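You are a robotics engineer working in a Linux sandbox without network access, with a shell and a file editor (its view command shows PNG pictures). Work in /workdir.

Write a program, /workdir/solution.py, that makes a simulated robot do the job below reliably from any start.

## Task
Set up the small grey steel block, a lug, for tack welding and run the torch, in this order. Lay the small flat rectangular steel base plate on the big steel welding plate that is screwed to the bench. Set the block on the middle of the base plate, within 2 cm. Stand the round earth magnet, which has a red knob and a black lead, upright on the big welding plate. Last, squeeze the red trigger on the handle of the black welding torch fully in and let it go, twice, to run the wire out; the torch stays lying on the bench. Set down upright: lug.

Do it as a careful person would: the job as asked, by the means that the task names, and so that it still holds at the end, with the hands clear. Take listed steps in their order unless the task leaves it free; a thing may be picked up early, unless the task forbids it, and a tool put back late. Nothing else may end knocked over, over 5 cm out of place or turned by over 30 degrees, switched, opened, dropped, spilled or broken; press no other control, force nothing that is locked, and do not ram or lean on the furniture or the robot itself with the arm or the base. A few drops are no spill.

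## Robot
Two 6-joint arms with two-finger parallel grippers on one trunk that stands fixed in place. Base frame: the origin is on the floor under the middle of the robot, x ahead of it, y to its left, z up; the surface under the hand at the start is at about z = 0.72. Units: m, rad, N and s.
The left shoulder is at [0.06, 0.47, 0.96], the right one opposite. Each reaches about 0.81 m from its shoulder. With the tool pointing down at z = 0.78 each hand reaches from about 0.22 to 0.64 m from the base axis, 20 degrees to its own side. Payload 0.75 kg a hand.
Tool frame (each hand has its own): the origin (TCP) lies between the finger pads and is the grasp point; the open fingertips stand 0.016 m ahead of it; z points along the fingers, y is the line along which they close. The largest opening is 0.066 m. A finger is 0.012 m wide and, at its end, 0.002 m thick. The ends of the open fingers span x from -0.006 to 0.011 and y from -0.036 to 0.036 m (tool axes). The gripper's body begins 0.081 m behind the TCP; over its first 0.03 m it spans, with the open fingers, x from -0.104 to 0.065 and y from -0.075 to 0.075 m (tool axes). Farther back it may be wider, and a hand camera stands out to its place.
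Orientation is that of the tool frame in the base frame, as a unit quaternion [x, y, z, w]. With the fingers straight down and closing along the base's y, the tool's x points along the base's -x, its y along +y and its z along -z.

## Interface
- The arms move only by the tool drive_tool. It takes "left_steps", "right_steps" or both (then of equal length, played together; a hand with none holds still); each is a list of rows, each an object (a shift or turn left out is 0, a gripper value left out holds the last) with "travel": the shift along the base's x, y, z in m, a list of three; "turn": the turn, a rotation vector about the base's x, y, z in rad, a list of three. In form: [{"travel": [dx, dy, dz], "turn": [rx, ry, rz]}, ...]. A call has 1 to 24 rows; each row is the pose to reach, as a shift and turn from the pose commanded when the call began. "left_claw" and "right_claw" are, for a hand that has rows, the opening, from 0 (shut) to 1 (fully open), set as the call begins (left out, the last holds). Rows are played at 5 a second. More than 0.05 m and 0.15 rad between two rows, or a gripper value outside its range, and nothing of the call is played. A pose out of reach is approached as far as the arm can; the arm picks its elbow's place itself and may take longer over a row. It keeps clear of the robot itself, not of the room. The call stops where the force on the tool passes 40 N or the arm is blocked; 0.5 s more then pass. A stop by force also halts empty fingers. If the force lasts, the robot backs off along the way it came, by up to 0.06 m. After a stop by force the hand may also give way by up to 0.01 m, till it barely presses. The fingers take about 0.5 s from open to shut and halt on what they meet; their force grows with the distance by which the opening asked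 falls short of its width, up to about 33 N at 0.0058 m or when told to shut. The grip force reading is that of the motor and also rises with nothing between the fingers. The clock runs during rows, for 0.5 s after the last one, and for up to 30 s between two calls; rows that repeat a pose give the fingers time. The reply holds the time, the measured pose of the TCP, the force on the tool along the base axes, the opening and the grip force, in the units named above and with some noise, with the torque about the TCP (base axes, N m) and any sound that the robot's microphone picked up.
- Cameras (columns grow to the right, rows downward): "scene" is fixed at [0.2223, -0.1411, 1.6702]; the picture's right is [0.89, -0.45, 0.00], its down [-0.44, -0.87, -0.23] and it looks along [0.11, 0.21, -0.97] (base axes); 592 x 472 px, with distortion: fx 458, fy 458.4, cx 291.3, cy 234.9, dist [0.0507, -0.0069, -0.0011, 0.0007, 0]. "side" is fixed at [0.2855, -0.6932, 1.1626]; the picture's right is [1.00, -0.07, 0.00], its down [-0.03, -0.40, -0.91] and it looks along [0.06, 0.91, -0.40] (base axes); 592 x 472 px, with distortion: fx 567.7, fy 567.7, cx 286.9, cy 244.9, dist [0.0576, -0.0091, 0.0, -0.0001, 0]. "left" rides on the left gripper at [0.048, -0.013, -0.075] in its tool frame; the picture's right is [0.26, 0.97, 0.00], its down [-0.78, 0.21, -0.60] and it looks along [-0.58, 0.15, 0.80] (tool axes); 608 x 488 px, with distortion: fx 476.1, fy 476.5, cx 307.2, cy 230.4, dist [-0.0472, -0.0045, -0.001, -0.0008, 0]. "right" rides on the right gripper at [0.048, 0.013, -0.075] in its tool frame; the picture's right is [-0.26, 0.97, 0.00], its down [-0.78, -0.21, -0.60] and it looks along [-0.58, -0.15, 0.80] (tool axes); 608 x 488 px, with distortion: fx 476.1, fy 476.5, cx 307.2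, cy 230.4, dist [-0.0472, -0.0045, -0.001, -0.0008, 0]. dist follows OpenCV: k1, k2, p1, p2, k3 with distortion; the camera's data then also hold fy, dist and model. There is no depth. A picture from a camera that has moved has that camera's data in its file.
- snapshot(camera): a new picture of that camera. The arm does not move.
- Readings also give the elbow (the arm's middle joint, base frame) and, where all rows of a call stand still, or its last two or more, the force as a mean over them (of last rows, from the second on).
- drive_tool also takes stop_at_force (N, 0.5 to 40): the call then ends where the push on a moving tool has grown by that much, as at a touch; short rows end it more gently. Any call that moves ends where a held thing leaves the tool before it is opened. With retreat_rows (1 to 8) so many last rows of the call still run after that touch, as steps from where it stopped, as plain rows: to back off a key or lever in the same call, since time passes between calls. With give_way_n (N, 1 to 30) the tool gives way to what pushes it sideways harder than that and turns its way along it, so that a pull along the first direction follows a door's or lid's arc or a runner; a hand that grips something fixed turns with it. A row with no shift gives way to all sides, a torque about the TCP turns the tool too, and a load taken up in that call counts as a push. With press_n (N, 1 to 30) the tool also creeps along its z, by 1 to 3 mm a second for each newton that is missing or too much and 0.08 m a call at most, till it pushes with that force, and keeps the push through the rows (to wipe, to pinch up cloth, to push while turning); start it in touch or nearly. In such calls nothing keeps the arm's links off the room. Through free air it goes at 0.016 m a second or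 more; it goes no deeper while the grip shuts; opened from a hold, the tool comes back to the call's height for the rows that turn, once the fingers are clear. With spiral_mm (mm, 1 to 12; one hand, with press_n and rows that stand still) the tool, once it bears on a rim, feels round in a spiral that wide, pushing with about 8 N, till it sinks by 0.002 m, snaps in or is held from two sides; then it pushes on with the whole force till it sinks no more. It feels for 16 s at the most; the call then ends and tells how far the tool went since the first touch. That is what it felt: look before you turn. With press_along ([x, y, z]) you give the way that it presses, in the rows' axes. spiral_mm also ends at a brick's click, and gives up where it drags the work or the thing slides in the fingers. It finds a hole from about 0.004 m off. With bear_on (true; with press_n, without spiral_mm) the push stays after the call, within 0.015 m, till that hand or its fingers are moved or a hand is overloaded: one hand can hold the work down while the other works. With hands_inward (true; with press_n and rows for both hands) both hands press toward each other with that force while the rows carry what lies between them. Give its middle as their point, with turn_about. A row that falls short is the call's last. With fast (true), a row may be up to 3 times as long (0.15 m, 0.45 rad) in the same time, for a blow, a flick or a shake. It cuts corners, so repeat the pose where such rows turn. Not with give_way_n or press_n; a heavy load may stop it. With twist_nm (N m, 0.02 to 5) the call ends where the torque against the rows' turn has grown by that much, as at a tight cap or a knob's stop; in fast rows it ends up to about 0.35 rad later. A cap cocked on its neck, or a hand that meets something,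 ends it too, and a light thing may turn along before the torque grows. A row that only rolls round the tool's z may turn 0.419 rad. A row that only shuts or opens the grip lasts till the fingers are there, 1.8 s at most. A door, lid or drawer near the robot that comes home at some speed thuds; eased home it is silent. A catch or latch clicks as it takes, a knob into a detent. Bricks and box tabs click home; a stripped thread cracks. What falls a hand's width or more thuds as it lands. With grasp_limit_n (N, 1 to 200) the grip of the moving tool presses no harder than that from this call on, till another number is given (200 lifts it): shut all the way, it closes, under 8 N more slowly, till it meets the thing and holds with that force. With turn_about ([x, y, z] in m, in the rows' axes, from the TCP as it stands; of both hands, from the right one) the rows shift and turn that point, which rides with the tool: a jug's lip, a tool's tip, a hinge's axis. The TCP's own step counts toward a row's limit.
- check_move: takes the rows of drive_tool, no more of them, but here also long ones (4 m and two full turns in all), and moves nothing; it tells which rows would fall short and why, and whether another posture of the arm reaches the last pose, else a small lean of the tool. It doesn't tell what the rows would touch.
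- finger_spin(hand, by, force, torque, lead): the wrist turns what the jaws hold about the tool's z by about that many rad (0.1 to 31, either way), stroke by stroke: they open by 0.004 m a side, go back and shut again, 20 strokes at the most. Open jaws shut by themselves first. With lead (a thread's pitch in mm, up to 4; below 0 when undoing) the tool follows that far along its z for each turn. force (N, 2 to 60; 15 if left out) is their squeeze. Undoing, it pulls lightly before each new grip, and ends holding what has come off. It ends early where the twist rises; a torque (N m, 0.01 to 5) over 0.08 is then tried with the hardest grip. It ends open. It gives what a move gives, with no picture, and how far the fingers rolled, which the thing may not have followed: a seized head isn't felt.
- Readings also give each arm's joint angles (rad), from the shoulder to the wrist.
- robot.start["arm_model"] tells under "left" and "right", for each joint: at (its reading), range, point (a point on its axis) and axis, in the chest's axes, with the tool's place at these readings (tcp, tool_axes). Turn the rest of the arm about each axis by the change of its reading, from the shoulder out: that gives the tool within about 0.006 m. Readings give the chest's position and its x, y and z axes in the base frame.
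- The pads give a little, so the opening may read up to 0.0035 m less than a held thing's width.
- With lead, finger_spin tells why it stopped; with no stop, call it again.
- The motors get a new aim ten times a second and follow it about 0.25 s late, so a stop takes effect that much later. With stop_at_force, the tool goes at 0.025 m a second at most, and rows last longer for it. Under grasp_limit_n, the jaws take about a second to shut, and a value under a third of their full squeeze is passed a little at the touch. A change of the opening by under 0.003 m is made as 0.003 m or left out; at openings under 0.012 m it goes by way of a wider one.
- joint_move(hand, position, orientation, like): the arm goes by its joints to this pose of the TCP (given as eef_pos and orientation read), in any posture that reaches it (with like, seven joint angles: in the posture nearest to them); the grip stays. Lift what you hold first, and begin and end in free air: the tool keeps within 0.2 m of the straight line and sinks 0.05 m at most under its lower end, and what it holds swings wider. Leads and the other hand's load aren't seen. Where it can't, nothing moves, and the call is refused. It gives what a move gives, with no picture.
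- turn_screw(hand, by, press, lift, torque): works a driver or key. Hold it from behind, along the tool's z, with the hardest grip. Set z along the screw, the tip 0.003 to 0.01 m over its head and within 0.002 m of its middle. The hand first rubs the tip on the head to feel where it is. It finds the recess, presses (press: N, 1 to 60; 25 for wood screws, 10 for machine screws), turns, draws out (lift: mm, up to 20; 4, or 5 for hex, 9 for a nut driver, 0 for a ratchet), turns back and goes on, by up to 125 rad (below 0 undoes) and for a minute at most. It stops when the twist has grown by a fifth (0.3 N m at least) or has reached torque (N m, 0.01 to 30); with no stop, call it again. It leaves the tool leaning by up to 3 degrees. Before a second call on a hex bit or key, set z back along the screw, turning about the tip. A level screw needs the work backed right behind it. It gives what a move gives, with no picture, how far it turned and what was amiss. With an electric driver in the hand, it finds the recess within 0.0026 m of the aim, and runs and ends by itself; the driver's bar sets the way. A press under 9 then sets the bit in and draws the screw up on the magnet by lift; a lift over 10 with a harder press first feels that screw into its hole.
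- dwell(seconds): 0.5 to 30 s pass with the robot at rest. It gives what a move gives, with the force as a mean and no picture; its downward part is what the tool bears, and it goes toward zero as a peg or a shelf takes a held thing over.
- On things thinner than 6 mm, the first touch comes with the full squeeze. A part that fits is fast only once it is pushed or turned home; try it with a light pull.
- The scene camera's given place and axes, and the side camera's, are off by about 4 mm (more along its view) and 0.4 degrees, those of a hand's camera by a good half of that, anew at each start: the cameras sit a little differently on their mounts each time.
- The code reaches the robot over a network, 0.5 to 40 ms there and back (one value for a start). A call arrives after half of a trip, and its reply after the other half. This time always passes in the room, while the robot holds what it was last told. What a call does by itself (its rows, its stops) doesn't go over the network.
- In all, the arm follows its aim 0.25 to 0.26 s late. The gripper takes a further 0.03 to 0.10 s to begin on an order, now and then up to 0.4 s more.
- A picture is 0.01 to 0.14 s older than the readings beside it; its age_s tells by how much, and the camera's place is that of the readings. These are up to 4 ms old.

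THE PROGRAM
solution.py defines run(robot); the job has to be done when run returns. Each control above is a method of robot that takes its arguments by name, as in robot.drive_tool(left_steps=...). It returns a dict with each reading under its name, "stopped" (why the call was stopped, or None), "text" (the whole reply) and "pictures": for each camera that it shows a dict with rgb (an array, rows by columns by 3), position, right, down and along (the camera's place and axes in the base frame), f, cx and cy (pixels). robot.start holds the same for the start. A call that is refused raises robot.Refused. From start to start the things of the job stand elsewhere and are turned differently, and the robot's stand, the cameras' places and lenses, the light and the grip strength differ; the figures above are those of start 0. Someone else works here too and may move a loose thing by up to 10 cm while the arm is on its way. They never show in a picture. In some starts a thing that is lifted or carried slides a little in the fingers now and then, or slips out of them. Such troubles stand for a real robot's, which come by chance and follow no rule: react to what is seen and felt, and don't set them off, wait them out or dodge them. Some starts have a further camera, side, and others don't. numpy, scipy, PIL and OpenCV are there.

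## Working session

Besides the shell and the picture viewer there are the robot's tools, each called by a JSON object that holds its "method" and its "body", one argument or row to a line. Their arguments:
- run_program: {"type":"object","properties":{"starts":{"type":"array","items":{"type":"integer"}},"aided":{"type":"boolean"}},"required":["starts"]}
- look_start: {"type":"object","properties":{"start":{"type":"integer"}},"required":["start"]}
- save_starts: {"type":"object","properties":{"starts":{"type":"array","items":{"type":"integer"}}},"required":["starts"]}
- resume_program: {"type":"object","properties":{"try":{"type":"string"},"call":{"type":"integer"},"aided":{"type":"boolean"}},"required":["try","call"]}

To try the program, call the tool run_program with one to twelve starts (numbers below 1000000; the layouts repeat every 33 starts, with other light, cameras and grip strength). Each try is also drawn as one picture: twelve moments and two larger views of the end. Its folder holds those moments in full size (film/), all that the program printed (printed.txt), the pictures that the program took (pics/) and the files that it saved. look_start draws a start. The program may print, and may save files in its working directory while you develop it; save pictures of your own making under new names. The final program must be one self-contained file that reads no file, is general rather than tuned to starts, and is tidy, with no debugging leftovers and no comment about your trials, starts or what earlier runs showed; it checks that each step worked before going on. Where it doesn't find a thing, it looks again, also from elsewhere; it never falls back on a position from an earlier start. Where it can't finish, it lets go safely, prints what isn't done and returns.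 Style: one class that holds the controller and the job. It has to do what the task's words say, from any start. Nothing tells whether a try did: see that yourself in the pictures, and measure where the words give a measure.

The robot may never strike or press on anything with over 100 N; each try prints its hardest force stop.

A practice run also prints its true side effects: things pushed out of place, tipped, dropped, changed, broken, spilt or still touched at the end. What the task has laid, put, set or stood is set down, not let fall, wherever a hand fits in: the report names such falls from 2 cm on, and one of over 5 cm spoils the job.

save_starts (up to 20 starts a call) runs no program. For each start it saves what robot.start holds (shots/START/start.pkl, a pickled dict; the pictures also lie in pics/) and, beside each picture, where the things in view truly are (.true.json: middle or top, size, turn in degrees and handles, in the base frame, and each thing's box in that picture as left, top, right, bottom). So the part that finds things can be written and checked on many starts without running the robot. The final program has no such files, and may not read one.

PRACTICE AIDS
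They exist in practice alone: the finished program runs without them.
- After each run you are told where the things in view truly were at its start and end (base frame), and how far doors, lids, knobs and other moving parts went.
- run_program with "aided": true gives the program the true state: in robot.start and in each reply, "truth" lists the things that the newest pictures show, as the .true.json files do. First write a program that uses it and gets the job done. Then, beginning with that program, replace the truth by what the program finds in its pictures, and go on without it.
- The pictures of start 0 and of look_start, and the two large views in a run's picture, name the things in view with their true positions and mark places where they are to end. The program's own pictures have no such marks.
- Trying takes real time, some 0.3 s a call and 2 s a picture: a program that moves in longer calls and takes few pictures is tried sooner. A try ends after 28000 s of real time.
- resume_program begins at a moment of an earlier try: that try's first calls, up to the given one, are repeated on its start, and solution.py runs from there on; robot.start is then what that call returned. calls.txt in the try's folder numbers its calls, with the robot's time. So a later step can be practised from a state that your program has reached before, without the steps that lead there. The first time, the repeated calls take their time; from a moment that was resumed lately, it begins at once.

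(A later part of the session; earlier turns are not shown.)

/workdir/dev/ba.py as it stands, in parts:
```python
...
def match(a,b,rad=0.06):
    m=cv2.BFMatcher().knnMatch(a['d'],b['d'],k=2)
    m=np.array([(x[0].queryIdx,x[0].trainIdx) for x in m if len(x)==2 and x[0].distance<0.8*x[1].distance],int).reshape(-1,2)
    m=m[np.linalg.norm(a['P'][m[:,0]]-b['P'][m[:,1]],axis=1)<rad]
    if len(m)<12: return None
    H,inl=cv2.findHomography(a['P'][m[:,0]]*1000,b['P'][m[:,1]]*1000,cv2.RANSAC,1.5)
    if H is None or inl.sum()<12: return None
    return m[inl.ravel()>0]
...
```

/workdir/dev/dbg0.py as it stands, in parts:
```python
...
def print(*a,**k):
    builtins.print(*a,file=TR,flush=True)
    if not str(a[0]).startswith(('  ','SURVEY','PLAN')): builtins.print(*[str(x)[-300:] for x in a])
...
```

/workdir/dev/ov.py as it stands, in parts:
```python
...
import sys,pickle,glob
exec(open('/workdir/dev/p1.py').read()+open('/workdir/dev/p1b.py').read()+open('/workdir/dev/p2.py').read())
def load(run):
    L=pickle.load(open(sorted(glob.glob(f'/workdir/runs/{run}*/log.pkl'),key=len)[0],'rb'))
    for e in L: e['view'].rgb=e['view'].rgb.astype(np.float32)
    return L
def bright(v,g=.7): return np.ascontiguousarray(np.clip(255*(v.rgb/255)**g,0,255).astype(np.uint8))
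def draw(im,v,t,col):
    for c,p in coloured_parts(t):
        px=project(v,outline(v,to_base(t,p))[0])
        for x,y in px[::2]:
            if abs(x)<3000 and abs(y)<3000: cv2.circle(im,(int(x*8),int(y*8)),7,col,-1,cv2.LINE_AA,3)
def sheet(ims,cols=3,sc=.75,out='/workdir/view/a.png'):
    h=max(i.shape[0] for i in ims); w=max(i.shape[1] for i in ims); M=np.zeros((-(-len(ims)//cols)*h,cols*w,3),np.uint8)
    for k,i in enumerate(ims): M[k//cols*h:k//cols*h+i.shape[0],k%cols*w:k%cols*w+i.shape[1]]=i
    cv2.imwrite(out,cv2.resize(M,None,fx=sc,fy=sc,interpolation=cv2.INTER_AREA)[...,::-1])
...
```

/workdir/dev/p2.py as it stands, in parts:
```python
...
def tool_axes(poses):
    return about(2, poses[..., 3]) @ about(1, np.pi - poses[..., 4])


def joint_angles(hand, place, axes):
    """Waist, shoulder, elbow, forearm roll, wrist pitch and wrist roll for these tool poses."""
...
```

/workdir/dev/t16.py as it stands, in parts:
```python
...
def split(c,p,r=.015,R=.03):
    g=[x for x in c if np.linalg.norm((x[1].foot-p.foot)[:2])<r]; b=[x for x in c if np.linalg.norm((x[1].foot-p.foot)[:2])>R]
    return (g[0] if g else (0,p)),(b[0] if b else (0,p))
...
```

View /workdir/view/a.png

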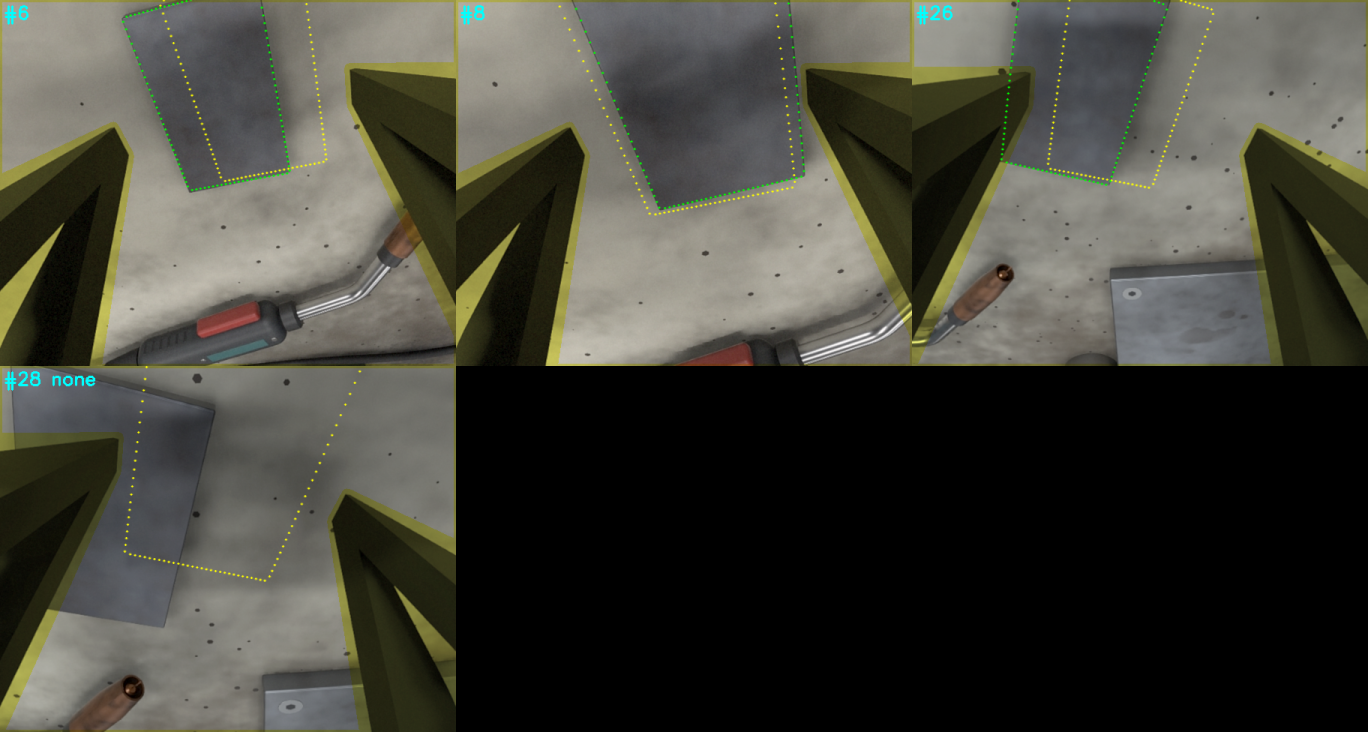

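{"method": "run_program", "body": {
  "starts": [21,3,16,2,6,0]
}}

```text
start 21: the program ran to its end; ended at 522 s after 218 calls; force stops 4, the hardest at 40 N; side effects: none; picture: runs/012_start21/film.png
truly, at the start (base frame, m): steel base plate middle [0.24, 0.15, 0.724], turned 18.0 degrees; welding plate top [0.55, 0.29, 0.732], turned -90.0 degrees; steel lug middle [0.337, 0.284, 0.735], turned 69.0 degrees; steel base plate top top [0.24, 0.15, 0.728], turned 18.0 degrees; earth magnet middle [0.55, 0.046, 0.743], turned -10.0 degrees; torch trigger middle [0.444, -0.156, 0.735], slid to -0.0 (shut 0.0, open 0.005); pliers middle [0.552, 0.527, 0.728], turned 5.0 degrees; welding torch middle [0.435, -0.136, 0.735], turned -90.0 degrees; drive wheel middle [0.65, -0.115, 0.85], turned to 0.0 degrees (shut 0.0, open 360.0); bench grinder start button middle [0.572, -0.199, 0.765], slid to -0.0 (shut 0.0, open 0.005); wire brush middle [0.535, 0.615, 0.74], turned 0.0 degrees; angle iron offcut middle [0.775, 0.2, 0.735], turned -96.0 degrees; bench grinder stop button middle [0.572, -0.243, 0.765], slid to -0.0 (shut 0.0, open 0.005)
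truly, at the end (base frame, m): steel base plate middle [0.485, 0.33, 0.736], turned 17.0 degrees; welding plate top [0.55, 0.29, 0.732], turned -90.0 degrees; steel lug middle [0.486, 0.329, 0.755], turned 67.0 degrees; steel base plate top top [0.485, 0.33, 0.74], turned 17.0 degrees; earth magnet middle [0.534, 0.142, 0.755], turned -18.0 degrees; torch trigger middle [0.441, -0.156, 0.735], slid to -0.0 (shut 0.0, open 0.005)
truly, parts that move: torch trigger slides from 0 (shut) to 5 (open) mm: -0 at the start, -0 to 5 on the way, -0 at the end; drive wheel turns from 0 (shut) to 360 (open) degrees: 0 at the start, 0 to 0 on the way, 0 at the end; bench grinder start button slides from 0 (shut) to 5 (open) mm: -0 at the start, -0 to -0 on the way, -0 at the end; bench grinder stop button slides from 0 (shut) to 5 (open) mm: -0 at the start, -0 to -0 on the way, -0 at the end; welder power switch turns from 0 (shut) to 90 (open) degrees: 90 at the start, 90 to 90 on the way, 90 at the end; current dial turns from -60 (shut) to 60 (open) degrees: 0 at the start, 0 to 0 on the way, 0 at the end
Setback: the left hand stopped in row 7 (left hand): the held thing left the tool; the commanded pose is now the measured one.
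Setback: the left hand stopped in row 9 (left hand): the held thing left the tool; the commanded pose is now the measured one.
Setback: the left hand stopped in row 8 (left hand): the force on the tool passed its limit at 40 N (the readings are from after the stop); the commanded pose is now the measured one.
Setback: the left hand stopped in row 20 (left hand): the force on the tool passed its limit at 40 N (the readings are from after the stop); the commanded pose is now the measured one.
Setback: the left hand stopped in row 22 (left hand): the force on the tool passed its limit at 40 N (the readings are from after the stop); the commanded pose is now the measured one.
Setback: the left hand stopped in row 9 (left hand): the force on the tool passed its limit at 40 N (the readings are from after the stop); the commanded pose is now the measured one.
The job is done.
real 1090 calls 218 clock 521.8

start 3: the program ran to its end; ended at 320 s after 148 calls; force stops 1, the hardest at 40 N; side effects: none; picture: runs/012_start3/film.png
truly, at the start (base frame, m): steel base plate middle [0.248, -0.032, 0.724], turned -63.0 degrees; welding plate top [0.55, 0.29, 0.732], turned -90.0 degrees; steel lug middle [0.389, 0.283, 0.735], turned 132.0 degrees; steel base plate top top [0.248, -0.032, 0.728], turned -63.0 degrees; earth magnet middle [0.567, 0.048, 0.743], turned -34.0 degrees; torch trigger middle [0.444, -0.156, 0.735], slid to -0.0 (shut 0.0, open 0.005); welding torch middle [0.435, -0.136, 0.735], turned -90.0 degrees; bench grinder start button middle [0.572, -0.199, 0.765], slid to -0.0 (shut 0.0, open 0.005); drive wheel middle [0.65, -0.115, 0.85], turned to 0.0 degrees (shut 0.0, open 360.0); bench grinder stop button middle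 [0.572, -0.243, 0.765], slid to -0.0 (shut 0.0, open 0.005); earth lead middle [0.568, -0.302, 0.727]
truly, at the end (base frame, m): steel base plate middle [0.487, 0.365, 0.736], turned -80.0 degrees; welding plate top [0.55, 0.29, 0.732], turned -90.0 degrees; steel lug middle [0.485, 0.369, 0.755], turned 131.0 degrees; steel base plate top top [0.487, 0.365, 0.74], turned -80.0 degrees; earth magnet middle [0.526, 0.166, 0.755], turned -52.0 degrees; torch trigger middle [0.443, -0.156, 0.735], slid to -0.0 (shut 0.0, open 0.005)
truly, parts that move: torch trigger slides from 0 (shut) to 5 (open) mm: -0 at the start, -0 to 5 on the way, -0 at the end; bench grinder start button slides from 0 (shut) to 5 (open) mm: -0 at the start, -0 to -0 on the way, -0 at the end; drive wheel turns from 0 (shut) to 360 (open) degrees: 0 at the start, 0 to 0 on the way, 0 at the end; bench grinder stop button slides from 0 (shut) to 5 (open) mm: -0 at the start, -0 to -0 on the way, -0 at the end
Setback: the left hand stopped in row 3 (left hand): the force on the tool passed its limit at 40 N (the readings are from after the stop); the commanded pose is now the measured one.
The job is done.
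real 667 calls 148 clock 319.9

start 16: the program ran to its end; ended at 488 s after 180 calls; force stops 1, the hardest at 40 N; side effects: none; picture: runs/012_start16/film.png
truly, at the start (base frame, m): steel base plate middle [0.286, 0.053, 0.724], turned -86.0 degrees; welding plate top [0.65, 0.24, 0.732], turned -90.0 degrees; steel lug middle [0.427, 0.246, 0.735], turned 153.0 degrees; steel base plate top top [0.286, 0.053, 0.728], turned -86.0 degrees; earth magnet middle [0.624, -0.145, 0.743], turned -90.0 degrees; torch trigger middle [0.544, -0.207, 0.735], slid to -0.0 (shut 0.0, open 0.005); welding torch middle [0.535, -0.186, 0.735], turned -90.0 degrees
truly, at the end (base frame, m): steel base plate middle [0.593, 0.336, 0.736], turned -40.0 degrees; welding plate top [0.65, 0.24, 0.732], turned -90.0 degrees; steel lug middle [0.59, 0.339, 0.755], turned 150.0 degrees; steel base plate top top [0.593, 0.336, 0.74], turned -40.0 degrees; earth magnet middle [0.569, 0.16, 0.755], turned -60.0 degrees; torch trigger middle [0.525, -0.205, 0.735], slid to -0.0 (shut 0.0, open 0.005)
truly, parts that move: torch trigger slides from 0 (shut) to 5 (open) mm: -0 at the start, -0 to 5 on the way, -0 at the end; bench grinder start button slides from 0 (shut) to 5 (open) mm: -0 at the start, -0 to -0 on the way, -0 at the end; bench grinder stop button slides from 0 (shut) to 5 (open) mm: -0 at the start, -0 to -0 on the way, -0 at the end; drive wheel turns from 0 (shut) to 360 (open) degrees: 0 at the start, 0 to 0 on the way, 0 at the end; welder power switch turns from 0 (shut) to 90 (open) degrees: 90 at the start, 90 to 90 on the way, 90 at the end; current dial turns from -60 (shut) to 60 (open) degrees: 0 at the start, 0 to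 0 on the way, 0 at the end
Setback: the right hand stopped in row 5 (right hand): the force on the tool passed its limit at 40 N (the readings are from after the stop); the commanded pose is now the measured one.
Setback: the right hand stopped in row 4 (right hand): the held thing left the tool; the commanded pose is now the measured one.
The job is done.
real 1131 calls 180 clock 487.9

start 2: the program ran to its end; ended at 1137 s after 369 calls; force stops 13, the hardest at 40 N; side effects: earth magnet was dropped, not set down; earth magnet was let fall 8 cm into its place; picture: runs/012_start2/film.png
truly, at the start (base frame, m): steel base plate middle [0.274, 0.011, 0.724], turned 63.0 degrees; welding plate top [0.65, 0.24, 0.732], turned -90.0 degrees; steel lug middle [0.475, 0.136, 0.735], turned -140.0 degrees; steel base plate top top [0.274, 0.011, 0.728], turned 63.0 degrees; earth magnet middle [0.639, -0.097, 0.743], turned -10.0 degrees; torch trigger middle [0.544, -0.206, 0.735], slid to -0.0 (shut 0.0, open 0.005); welding torch middle [0.535, -0.186, 0.735], turned -90.0 degrees; bench grinder start button middle [0.672, -0.249, 0.765], slid to -0.0 (shut 0.0, open 0.005); drive wheel middle [0.75, -0.165, 0.85], turned to 0.0 degrees (shut 0.0, open 360.0); earth lead middle [0.648, -0.276, 0.731]; bench grinder stop button middle [0.672, -0.293, 0.765], slid to -0.0 (shut 0.0, open 0.005)
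truly, at the end (base frame, m): steel base plate middle [0.577, 0.31, 0.736], turned 125.0 degrees; welding plate top [0.65, 0.24, 0.732], turned -90.0 degrees; steel lug middle [0.582, 0.313, 0.755], turned -134.0 degrees; steel base plate top top [0.577, 0.31, 0.74], turned 125.0 degrees; earth magnet middle [0.627, -0.111, 0.743], turned -1.0 degrees; torch trigger middle [0.544, -0.206, 0.735], slid to -0.0 (shut 0.0, open 0.005)
truly, parts that move: torch trigger slides from 0 (shut) to 5 (open) mm: -0 at the start, -0 to -0 on the way, -0 at the end; bench grinder start button slides from 0 (shut) to 5 (open) mm: -0 at the start, -0 to -0 on the way, -0 at the end; drive wheel turns from 0 (shut) to 360 (open) degrees: 0 at the start, 0 to 0 on the way, 0 at the end; bench grinder stop button slides from 0 (shut) to 5 (open) mm: -0 at the start, -0 to -0 on the way, -0 at the end; bench scale tare button slides from 0 (shut) to 2 (open) mm: -0 at the start, -0 to -0 on the way, -0 at the end; welder power switch turns from 0 (shut) to 90 (open) degrees: 90 at the start, 90 to 90 on the way, 90 at the end
re from after the stop); the commanded pose is now the measured one.
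Setback: the right hand stopped in row 15 (right hand): the force on the tool passed its limit at 40 N (the readings are from after the stop); the commanded pose is now the measured one.
Setback: the right hand stopped in row 10 (right hand): the force on the tool passed its limit at 40 N (the readings are from after the stop); the commanded pose is now the measured one.
Setback: the right hand stopped in row 5 (right hand): the force on the tool passed its limit at 40 N (the readings are from after the stop); the commanded pose is now the measured one.
Setback: the right hand stopped in row 3 (right hand): the force on the tool passed its limit at 40 N (the readings are from after the stop); the commanded pose is now the measured one.
Setback: the right hand stopped in row 3 (right hand): the force on the tool passed its limit at 40 N (the readings are from after the stop); the commanded pose is now the measured one.
Setback: something is in the way of the right hand.
Setback: the right hand stopped in row 5 (right hand): the force on the tool passed its limit at 40 N (the readings are from after the stop); the commanded pose is now the measured one.
Setback: something is in the way of the right hand.
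Setback: the right hand stopped in row 3 (right hand): the force on the tool passed its limit at 40 N (the readings are from after the stop); the commanded pose is now the measured one.
Setback: nothing was there to bear the hand.
Setback: the right hand stopped in row 12 (right hand): the force on the tool passed its limit at 40 N (the readings are from after the stop); the commanded pose is now the measured one.
Setback: something is in the way of the right hand.
Setback: the right hand stopped in row 5 (right hand): the force on the tool passed its limit at 40 N (the readings are from after the stop); the commanded pose is now the measured one.
Setback: the right hand stopped in row 10 (right hand): the force on the tool passed its limit at 40 N (the readings are from after the stop); the commanded pose is now the measured one.
Setback: something is in the way of the right hand.
Setback: the right hand stopped in row 3 (right hand): the force on the tool passed its limit at 40 N (the readings are from after the stop); the commanded pose is now the measured one.
Not done: standing the earth magnet on the welding plate; squeezing the torch's trigger twice.
real 2127 calls 369 clock 1137.0

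start 6: the program ran to its end; ended at 1027 s after 357 calls; force stops 4, the hardest at 40 N; side effects: none; picture: runs/012_start6/film.png
truly, at the start (base frame, m): steel base plate middle [0.302, 0.034, 0.724], turned 116.0 degrees; welding plate top [0.55, 0.24, 0.732], turned -90.0 degrees; steel lug middle [0.289, 0.268, 0.735], turned 158.0 degrees; steel base plate top top [0.302, 0.034, 0.728], turned 116.0 degrees; earth magnet middle [0.578, -0.012, 0.743], turned -68.0 degrees; torch trigger middle [0.444, -0.207, 0.735], slid to -0.0 (shut 0.0, open 0.005); welding torch middle [0.435, -0.186, 0.735], turned -90.0 degrees; pliers middle [0.552, 0.477, 0.728], turned 5.0 degrees; drive wheel middle [0.65, -0.165, 0.85], turned to 0.0 degrees (shut 0.0, open 360.0); bench grinder start button middle [0.572, -0.249, 0.765], slid to -0.0 (shut 0.0, open 0.005); wire brush middle [0.535, 0.565, 0.74], turned 0.0 degrees; bench grinder stop button middle [0.572, -0.293, 0.765], slid to -0.0 (shut 0.0, open 0.005); earth lead middle [0.551, -0.362, 0.727]
truly, at the end (base frame, m): steel base plate middle [0.487, 0.31, 0.736], turned 123.0 degrees; welding plate top [0.55, 0.24, 0.732], turned -90.0 degrees; steel lug middle [0.487, 0.315, 0.755], turned 173.0 degrees; steel base plate top top [0.487, 0.31, 0.74], turned 123.0 degrees; earth magnet middle [0.456, 0.191, 0.755], turned -71.0 degrees; torch trigger middle [0.44, -0.206, 0.735], slid to -0.0 (shut 0.0, open 0.005)
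truly, parts that move: torch trigger slides from 0 (shut) to 5 (open) mm: -0 at the start, -0 to 5.1 on the way, -0 at the end; drive wheel turns from 0 (shut) to 360 (open) degrees: 0 at the start, 0 to 0 on the way, 0 at the end; bench grinder start button slides from 0 (shut) to 5 (open) mm: -0 at the start, -0 to -0 on the way, -0 at the end; bench grinder stop button slides from 0 (shut) to 5 (open) mm: -0 at the start, -0 to -0 on the way, -0 at the end
Setback: the left hand stopped in row 5 (left hand): the force on the tool passed its limit at 40 N (the readings are from after the stop); the commanded pose is now the measured one.
Setback: the hand does not see the thing as it was.
Setback: the hand does not see the thing as it was.
Setback: the left hand stopped in row 5 (left hand): the force on the tool passed its limit at 40 N (the readings are from after the stop); the commanded pose is now the measured one.
Setback: the left hand stopped in row 5 (left hand): the force on the tool passed its limit at 40 N (the readings are from after the stop); the commanded pose is now the measured one.
Setback: the hand does not see the thing as it was.
Setback: the left hand stopped in row 11 (left hand): the force on the tool passed its limit at 40 N (the readings are from after the stop); the commanded pose is now the measured one.
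Setback: the left hand stopped in row 4 (left hand): the held thing left the tool; the commanded pose is now the measured one.
Setback: the left hand stopped in row 5 (left hand): the held thing left the tool; the commanded pose is now the measured one.
Setback: the left hand stopped in row 13 (left hand): the held thing left the tool; the commanded pose is now the measured one.
The job is done.
real 1755 calls 357 clock 1026.7

start 0: the program ran to its end; ended at 331 s after 168 calls; force stops 11, the hardest at 40 N; side effects: earth magnet is still touched; picture: runs/012_start0/film.png
truly, at the start (base frame, m): steel base plate middle [0.292, 0.04, 0.724], turned 98.0 degrees; welding plate top [0.55, 0.24, 0.732], turned -90.0 degrees; steel lug middle [0.308, 0.267, 0.735], turned 147.0 degrees; steel base plate top top [0.292, 0.04, 0.728], turned 98.0 degrees; earth magnet middle [0.577, -0.094, 0.743], turned 29.0 degrees; torch trigger middle [0.444, -0.207, 0.735], slid to -0.0 (shut 0.0, open 0.005); welding torch middle [0.435, -0.186, 0.735], turned -90.0 degrees; drive wheel middle [0.65, -0.165, 0.85], turned to 0.0 degrees (shut 0.0, open 360.0); bench grinder start button middle [0.572, -0.249, 0.765], slid to -0.0 (shut 0.0, open 0.005); pliers middle [0.552, 0.477, 0.728], turned 5.0 degrees; earth lead middle [0.565, -0.267, 0.736]; bench grinder stop button middle [0.572, -0.293, 0.765], slid to -0.0 (shut 0.0, open 0.005); wire brush middle [0.535, 0.565, 0.74], turned 0.0 degrees
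truly, at the end (base frame, m): steel base plate middle [0.493, 0.317, 0.736], turned 102.0 degrees; welding plate top [0.55, 0.24, 0.732], turned -90.0 degrees; steel lug middle [0.492, 0.317, 0.755], turned 152.0 degrees; steel base plate top top [0.493, 0.317, 0.74], turned 102.0 degrees; earth magnet middle [0.468, 0.091, 0.761], turned 64.0 degrees; torch trigger middle [0.444, -0.207, 0.735], slid to -0.0 (shut 0.0, open 0.005); earth lead middle [0.487, -0.16, 0.743]; welding torch middle [0.435, -0.186, 0.735], turned -90.0 degrees; drive wheel middle [0.65, -0.165, 0.85], turned to 0.0 degrees (shut 0.0, open 360.0); angle iron offcut middle [0.775, 0.15, 0.735], turned -96.0 degrees; bench grinder start button middle [0.572, -0.249, 0.765], slid to -0.0 (shut 0.0, open 0.005); quench pot middle [0.785, -0.075, 0.773], turned -90.0 degrees; pliers middle [0.552, 0.477, 0.728], turned 5.0 degrees; bench grinder stop button middle [0.572, -0.293, 0.765], slid to -0.0 (shut 0.0, open 0.005)
truly, parts that move: torch trigger slides from 0 (shut) to 5 (open) mm: -0 at the start, -0 to -0 on the way, -0 at the end; drive wheel turns from 0 (shut) to 360 (open) degrees: 0 at the start, 0 to 0 on the way, 0 at the end; bench grinder start button slides from 0 (shut) to 5 (open) mm: -0 at the start, -0 to -0 on the way, -0 at the end; bench grinder stop button slides from 0 (shut) to 5 (open) mm: -0 at the start, -0 to -0 on the way, -0 at the end
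the right hand.
Setback: the right hand stopped in row 6 (right hand): the force on the tool passed its limit at 40 N (the readings are from after the stop); the commanded pose is now the measured one.
Setback: something is in the way of the right hand.
Setback: the right hand stopped in row 3 (right hand): the force on the tool passed its limit at 40 N (the readings are from after the stop); the commanded pose is now the measured one.
Setback: something is in the way of the right hand.
Setback: the right hand stopped in row 5 (right hand): the arm was blocked (hand on something outside); the commanded pose is now the measured one.
Setback: something is in the way of the right hand.
Setback: the right hand stopped in row 2 (right hand): the force on the tool passed its limit at 40 N (the readings are from after the stop); the commanded pose is now the measured one.
Setback: something is in the way of the right hand.
Setback: the right hand stopped in row 3 (right hand): the force on the tool passed its limit at 40 N (the readings are from after the stop); the commanded pose is now the measured one.
Setback: something is in the way of the right hand.
Setback: the right hand stopped in row 2 (right hand): the force on the tool passed its limit at 40 N (the readings are from after the stop); the commanded pose is now the measured one.
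Setback: the right hand stopped in row 3 (right hand): the force on the tool passed its limit at 40 N (the readings are from after the stop); the commanded pose is now the measured one.
Setback: nothing was there to bear the hand.
Setback: nothing was there to bear the hand.
Setback: the right hand stopped in row 9 (right hand): the force on the tool passed its limit at 40 N (the readings are from after the stop); the commanded pose is now the measured one.
Setback: the right hand stopped in row 5 (right hand): the force on the tool passed its limit at 40 N (the readings are from after the stop); the commanded pose is now the measured one.
Setback: the right hand stopped in row 6 (right hand): the force on the tool passed its limit at 40 N (the readings are from after the stop); the commanded pose is now the measured one.
Setback: the right hand stopped in row 5 (right hand): the force on the tool passed its limit at 40 N (the readings are from after the stop); the commanded pose is now the measured one.
Not done: standing the earth magnet on the welding plate; squeezing the torch's trigger twice.
real 960 calls 168 clock 330.6
```

```bash
cd /workdir/dev; cat > tr.py <<'E'
"""python tr.py RUN from to : compact trace"""
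import re,glob,sys
exec(''.join(open('/workdir/dev/'+f).read() for f in ('p1.py','p1b.py','p2.py')))
f=sorted(glob.glob(f'/workdir/runs/{sys.argv[1]}*/trace.txt'),key=len)[0]; L=open(f).read().split('\n')
def short(l):
    m=re.match(r'  #(\d+) t([\d.]+) (\w) to \(([^)]*)\) (\S+) (\S+) err \[([^]]*)\] \[([^]]*)\] F\[([^]]*)\] w(\S+) (.*)',l)
    if m:
        h='left' if m[3]=='l' else 'right'; g=np.r_[np.array(eval(m[4]))/1000,np.radians([float(m[5]),float(m[6])])]; e=np.array(m[7].split(),float)
        p=g+np.r_[e/1000,np.radians(np.array(m[8].split(),float))]; q=joint_angles(h,p[:3],tool_axes(p)); I=lambda v:','.join(f'{x:.0f}' for x in v)
        return f"{m[1]} {m[3]} {I(g[:3]*1000)} {I(np.degrees(g[3:]))} d{I(e)} F{I(np.array(m[9].split(),float))} e{q[2]:.2f} w{float(m[10]):.0f}"+(' T' if 'touch' in m[11] else '')
    l=re.sub(r'Setback: the \w+ hand stopped in (row \d+) \(\w+ hand\): (.{18}).*',r'!! \1 \2',l)
    l=re.sub(r'sight \([^)]*\)','sight',l); l=re.sub(r'(\d)\.\d(?=[,)])',r'\1',l); l=re.sub(r' mount.*| None$','',l)
    return re.sub(r' +',' ',l).strip()[:130]
if len(sys.argv)==2:
    n=0
    for i,l in enumerate(L):
        if l.startswith(('PLAN','DRAG')): print(short(l))
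        elif l.startswith('Setback'): print('   ',short(L[i-1]),short(l))
else:
    n=0
    for l in L:
        m=re.search(r'#(\d+)',l); n=int(m[1]) if m else n
        if int(sys.argv[2])<=n<=int(sys.argv[3]) and (len(sys.argv)>4 or not l.startswith('SURVEY')): print(short(l))
E
for s in 0 2; do python tr.py 012_start$s | head -9 | tail -7; done; for s in 21 3 16 6; do echo == $s; python tr.py 012_start$s | awk '/PLAN earth/{n=1} n||/!!|Setb/'; done
```

```text
PLAN earth magnet right cost 8.6 turn 0 lean 50 goal (461,115,732) 40.0
    62 r 559,-96,792 -0,50 d-3,-4,-15 F10,10,-25 e1.13 w31 Setback: something is in the way of the right hand.
    63 r 556,-99,803 -1,49 d-1,-0,-27 F1,1,-2 e1.14 w31 !! row 6 the force on the t
    66 r 555,-100,800 -0,48 d-7,-3,-19 F-5,3,-25 e1.15 w31 Setback: something is in the way of the right hand.
    67 r 548,-102,806 -2,46 d-1,-0,-27 F-0,0,-2 e1.16 w31 !! row 6 the force on the t
    70 r 547,-102,804 -1,46 d-4,-3,-16 F-5,-2,-28 e1.17 w31 Setback: something is in the way of the right hand.
    71 r 543,-105,813 -2,44 d-1,-0,-27 F0,0,-1 e1.17 w31 !! row 3 the force on the t
PLAN steel base plate left cost 2.7 turn 0 lean -10 goal (579,312,732) 130.0
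PLAN steel lug left cost 2.4 turn 270 lean 10 goal (566,316,740) 50.0
PLAN earth magnet right cost 9.8 turn 20 lean 50 goal (370,10,720) 0.0
    #82 sight (654,-105,720) 0.0 -> None share 0.45 tilt [ 0.6 -0.1 0. ] rise -8.5 Setback: the hand does not see the thing as it was.
PLAN earth magnet right cost 11.2 turn 10 lean 50 goal (370,10,720) 10.0
    105 r 368,9,808 20,50 d276,-114,-21 F-15,-12,2 e0.84 w30 !! row 5 the force on the t
PLAN earth magnet right cost 11.4 turn 10 lean 50 goal (400,40,720) 10.0
== 21
    19 l 492,366,778 30,-10 d-150,-169,-4 F-5,4,-0 e1.66 w0 !! row 7 the held thing lef
PLAN earth magnet left cost 1.8 turn 120 lean -30 goal (546,162,732) -10.0
    89 l 544,169,801 110,-30 d10,-49,20 F-12,6,-0 e1.09 w0 !! row 9 the held thing lef
    108 l 548,169,773 180,-30 d-6,-37,0 F-11,12,-1 e1.20 w31 !! row 8 the force on the t
    127 l 552,160,772 -70,30 d-11,-30,0 F-18,10,2 e1.14 w31 !! row 20 the force on the t
    144 l 557,167,774 -0,30 d-11,-26,-0 F0,2,-2 e1.17 w31 !! row 22 the force on the t
    165 l 518,168,774 120,-20 d16,-25,-0 F-11,6,-0 e1.13 w31 !! row 9 the force on the t
== 3
    62 l 393,277,748 311,0 d-2,1,3 F-0,-1,4 e1.77 w65 !! row 3 the force on the t
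PLAN earth magnet left cost 2.3 turn 300 lean 40 goal (516,161,732) -20.0
== 16
PLAN earth magnet right cost 8.1 turn 10 lean 40 goal (370,10,720) 0.0
    73 r 369,10,793 10,40 d247,-131,3 F-11,-7,-0 e0.94 w28 !! row 5 the force on the t
    77 r 626,-124,804 10,41 d2,1,23 F6,7,2 e0.92 w0 !! row 4 the held thing lef
PLAN earth magnet right cost 8.5 turn 10 lean 40 goal (340,-20,720) 0.0
PLAN earth magnet left cost 2.0 turn 300 lean 30 goal (561,164,732) 0.0
== 6
PLAN earth magnet left cost 5.3 turn 300 lean 50 goal (458,112,732) -20.0
    63 l 458,114,805 280,50 d115,-136,-17 F-19,16,1 e0.72 w29 !! row 5 the force on the t
PLAN earth magnet left cost 5.2 turn 300 lean 50 goal (518,112,732) -20.0
    #89 sight (560,-29,720) 0.0 -> None share 0.29 tilt [-1.8 -1. 0. ] rise -3.6 Setback: the hand does not see the thing as it was.
PLAN earth magnet left cost 5.9 turn 330 lean 50 goal (488,112,732) -330.0
    #104 sight (585,-14,720) 0.0 -> None share 0.47 tilt [-1.6 -0.8 0. ] rise -7.0 Setback: the hand does not see the thing as it was.
PLAN earth magnet left cost 7.4 turn 340 lean 50 goal (488,112,732) -340.0
    126 l 486,112,805 0,50 d93,-121,-17 F-2,3,0 e0.68 w31 !! row 5 the force on the t
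PLAN earth magnet left cost 7.5 turn 300 lean 50 goal (518,112,732) -20.0
    159 l 518,114,805 280,50 d53,-140,-13 F-14,10,1 e0.71 w28 !! row 5 the force on the t
PLAN earth magnet left cost 7.5 turn 330 lean 50 goal (548,112,732) -330.0
    #185 sight (584,-18,720) 0.0 -> None share 0.47 tilt [-1.7 -0.8 0. ] rise -6.7 Setback: the hand does not see the thing as it was.
PLAN earth magnet left cost 8.3 turn 300 lean 50 goal (547,142,732) -10.0
    205 l 547,145,805 290,50 d22,-163,-20 F-18,14,2 e0.76 w29 !! row 11 the force on the t
PLAN earth magnet left cost 7.4 turn 300 lean 50 goal (487,142,732) -20.0
    237 l 488,144,805 280,50 d82,-179,11 F-12,10,1 e0.72 w0 !! row 4 the held thing lef
PLAN earth magnet left cost 8.5 turn 300 lean 50 goal (457,172,732) -10.0
    266 l 570,-23,791 -60,50 d2,1,-3 F-5,4,0 e0.73 w0 !! row 5 the held thing lef
PLAN earth magnet left cost 8.1 turn 300 lean 50 goal (457,172,732) -10.0
    291 l 567,-24,792 -60,50 d0,1,-10 F-2,2,2 e0.74 w0 !! row 13 the held thing lef
PLAN earth magnet left cost 6.8 turn 300 lean 50 goal (457,172,732) -10.0
```

```bash
cd /workdir/dev; python tr.py 012_start0 52 62; echo; python tr.py 012_start2 97 108; echo; python tr.py 012_start16 65 77; echo; python tr.py 012_start6 56 63; echo;  python tr.py 012_start3 58 62; echo; python tr.py 012_start21 105 108; cat > t31.py <<'E'
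from ov import *
ims=[]
for r,n in (('012_start0',55),('012_start2',82),('012_start6',89)):
    L=load(r); E=[e for e in L if e['cam']!='scene' and e['n']<=n][-1]; im=bright(E['view']); draw(im,E['view'],E['thing'],(255,255,0)); cv2.putText(im,f"{r} #{E['n']}",(5,25),0,.8,(0,255,255),2); ims.append(im)
for r in ('012_start0','012_start2','012_start6'):
    f=sorted(glob.glob(f'/workdir/runs/{r}/film/*')); ims.append(cv2.imread(f[6])[...,::-1])
sheet(ims,3,.8)
E
python t31.py
```

```text
52 l 0,210,970 -103,0 d6,-1,6 F-1,-14,0 e1.95 w66
53 r 493,-92,798 0,50 d-5,-4,-11 F-11,-14,8 e1.39 w66
#54 sight (576,-92,720) 0.0 -> (562,-96,720) -0.0 share 0.57 tilt [-0.1 -1. 0. ] rise 13.6
55 r 524,-96,793 -0,50 d0,-2,-0 F-12,-14,8 e1.27 w66
#56 sight (562,-96,720) -0.0 -> (560,-96,720) -0.0 share 0.79 tilt [-1. -1.4 0. ] rise 9.5
57 r 532,-96,785 -0,50 d-1,1,-0 F-14,-13,8 e1.24 w66
58 r 558,-96,763 -0,50 d2,1,1 F-2,0,6 e1.11 w66
#59 fingers 0.0 w 31.2 grip 33.1 at (559,-95,762) -0.1 50.0
60 r 559,-96,792 -0,50 d-4,-5,-19 F12,11,-11 e1.15 w31
61 r 559,-96,792 -0,50 d-4,-3,-15 F-5,-11,-16 e1.13 w31
62 r 559,-96,792 -0,50 d-3,-4,-15 F10,10,-25 e1.13 w31
Setback: something is in the way of the right hand.

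97 r 613,-114,793 10,50 d2,0,-4 F-3,-2,6 e1.06 w66
#98 sight (650,-107,720) 0.0 -> (650,-107,720) 0.0 share 0.86 tilt [ 1.5 -1.8 0. ] rise 0.1
99 r 622,-112,785 10,50 d-2,1,-0 F-6,-4,6 e1.01 w66
101 r 649,-107,763 10,50 d0,-1,-1 F-6,-3,6 e0.81 w66
#102 fingers 0.0 w 29.9 grip 25.6 at (649,-107,762) 10.0 50.3
103 r 649,-108,792 10,50 d-5,-5,-24 F13,11,-11 e0.85 w30
104 r 649,-108,792 10,50 d1,2,-1 F-7,-6,-8 e0.82 w30
105 r 368,9,808 20,50 d276,-114,-21 F-15,-12,2 e0.84 w30
!! row 5 the force on the t
106 r 644,-104,812 10,50 d-1,-3,-20 F4,2,-9 e0.85 w30
107 r 644,-104,812 10,50 d1,0,1 F18,13,-10 e0.85 w30
108 r 649,-108,797 10,50 d2,3,17 F-9,-6,2 e0.85 w30

65 r 623,-126,763 10,40 d2,2,9 F-4,-3,10 e0.91 w66
66 r 623,-126,763 10,40 d4,-0,7 F-3,-3,12 e0.89 w66
67 r 623,-126,763 10,40 d4,-2,4 F-3,-4,12 e0.91 w66
#68 fingers 0.0 w 28.5 grip 20.3 at (626,-124,768) 10.3 40.8
70 r 626,-124,814 10,41 d-16,0,-38 F-4,-4,-7 e0.93 w28
71 r 626,-124,814 10,41 d-2,2,-8 F-10,-3,-8 e0.89 w28
72 r 626,-124,814 10,41 d-2,-2,-14 F17,19,-15 e0.93 w28
73 r 369,10,793 10,40 d247,-131,3 F-11,-7,-0 e0.94 w28
!! row 5 the force on the t
74 r 617,-121,821 10,40 d-1,-4,-18 F8,8,-8 e0.95 w28
75 r 617,-121,821 10,40 d-2,4,-7 F8,6,-10 e0.93 w28
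76 r 617,-121,821 10,40 d-2,2,-5 F11,12,-10 e0.94 w28
77 r 626,-124,804 10,41 d2,1,23 F6,7,2 e0.92 w0
!! row 4 the held thing lef

#56 sight (564,-25,720) 0.0 -> (571,-25,720) 0.0 share 0.87 tilt [-3.2 -1.7 0. ] rise 4.0
57 l 557,-1,785 300,50 d-0,-0,1 F-7,5,5 e0.93 w66
59 l 571,-24,763 300,50 d0,0,0 F-1,3,4 e0.70 w66
#60 fingers 0.0 w 28.7 grip 33.3 at (571,-22,762) -59.7 49.9
61 l 572,-23,793 -60,50 d-4,3,-23 F14,-12,-11 e0.72 w29
62 l 572,-23,793 -60,50 d2,-0,-5 F7,-5,-10 e0.71 w29
63 l 458,114,805 280,50 d115,-136,-17 F-19,16,1 e0.72 w29
!! row 5 the force on the t

#58 sight (391,280,720) 130.3 -> (390,280,720) 131.0 share 0.94 tilt [-0.8 0.1 -0. ] rise 2.8
59 l 393,277,778 311,0 d1,-2,-0 F-12,8,6 e1.76 w66
60 l 393,277,748 311,0 d-3,1,2 F3,-2,14 e1.78 w66
61 l 393,277,748 311,0 d-2,1,2 F-22,12,20 e1.77 w65
62 l 393,277,748 311,0 d-2,1,3 F-0,-1,4 e1.77 w65
!! row 3 the force on the t

105 l 529,124,802 170,-30 d-0,-0,-1 F-12,10,5 e1.23 w66
106 l 546,121,771 170,-30 d1,-0,2 F3,-4,5 e1.14 w66
#107 fingers 0.0 w 31.2 grip 29.0 at (547,119,773) 169.5 -30.4
108 l 548,169,773 180,-30 d-6,-37,0 F-11,12,-1 e1.20 w31
!! row 8 the force on the t
```

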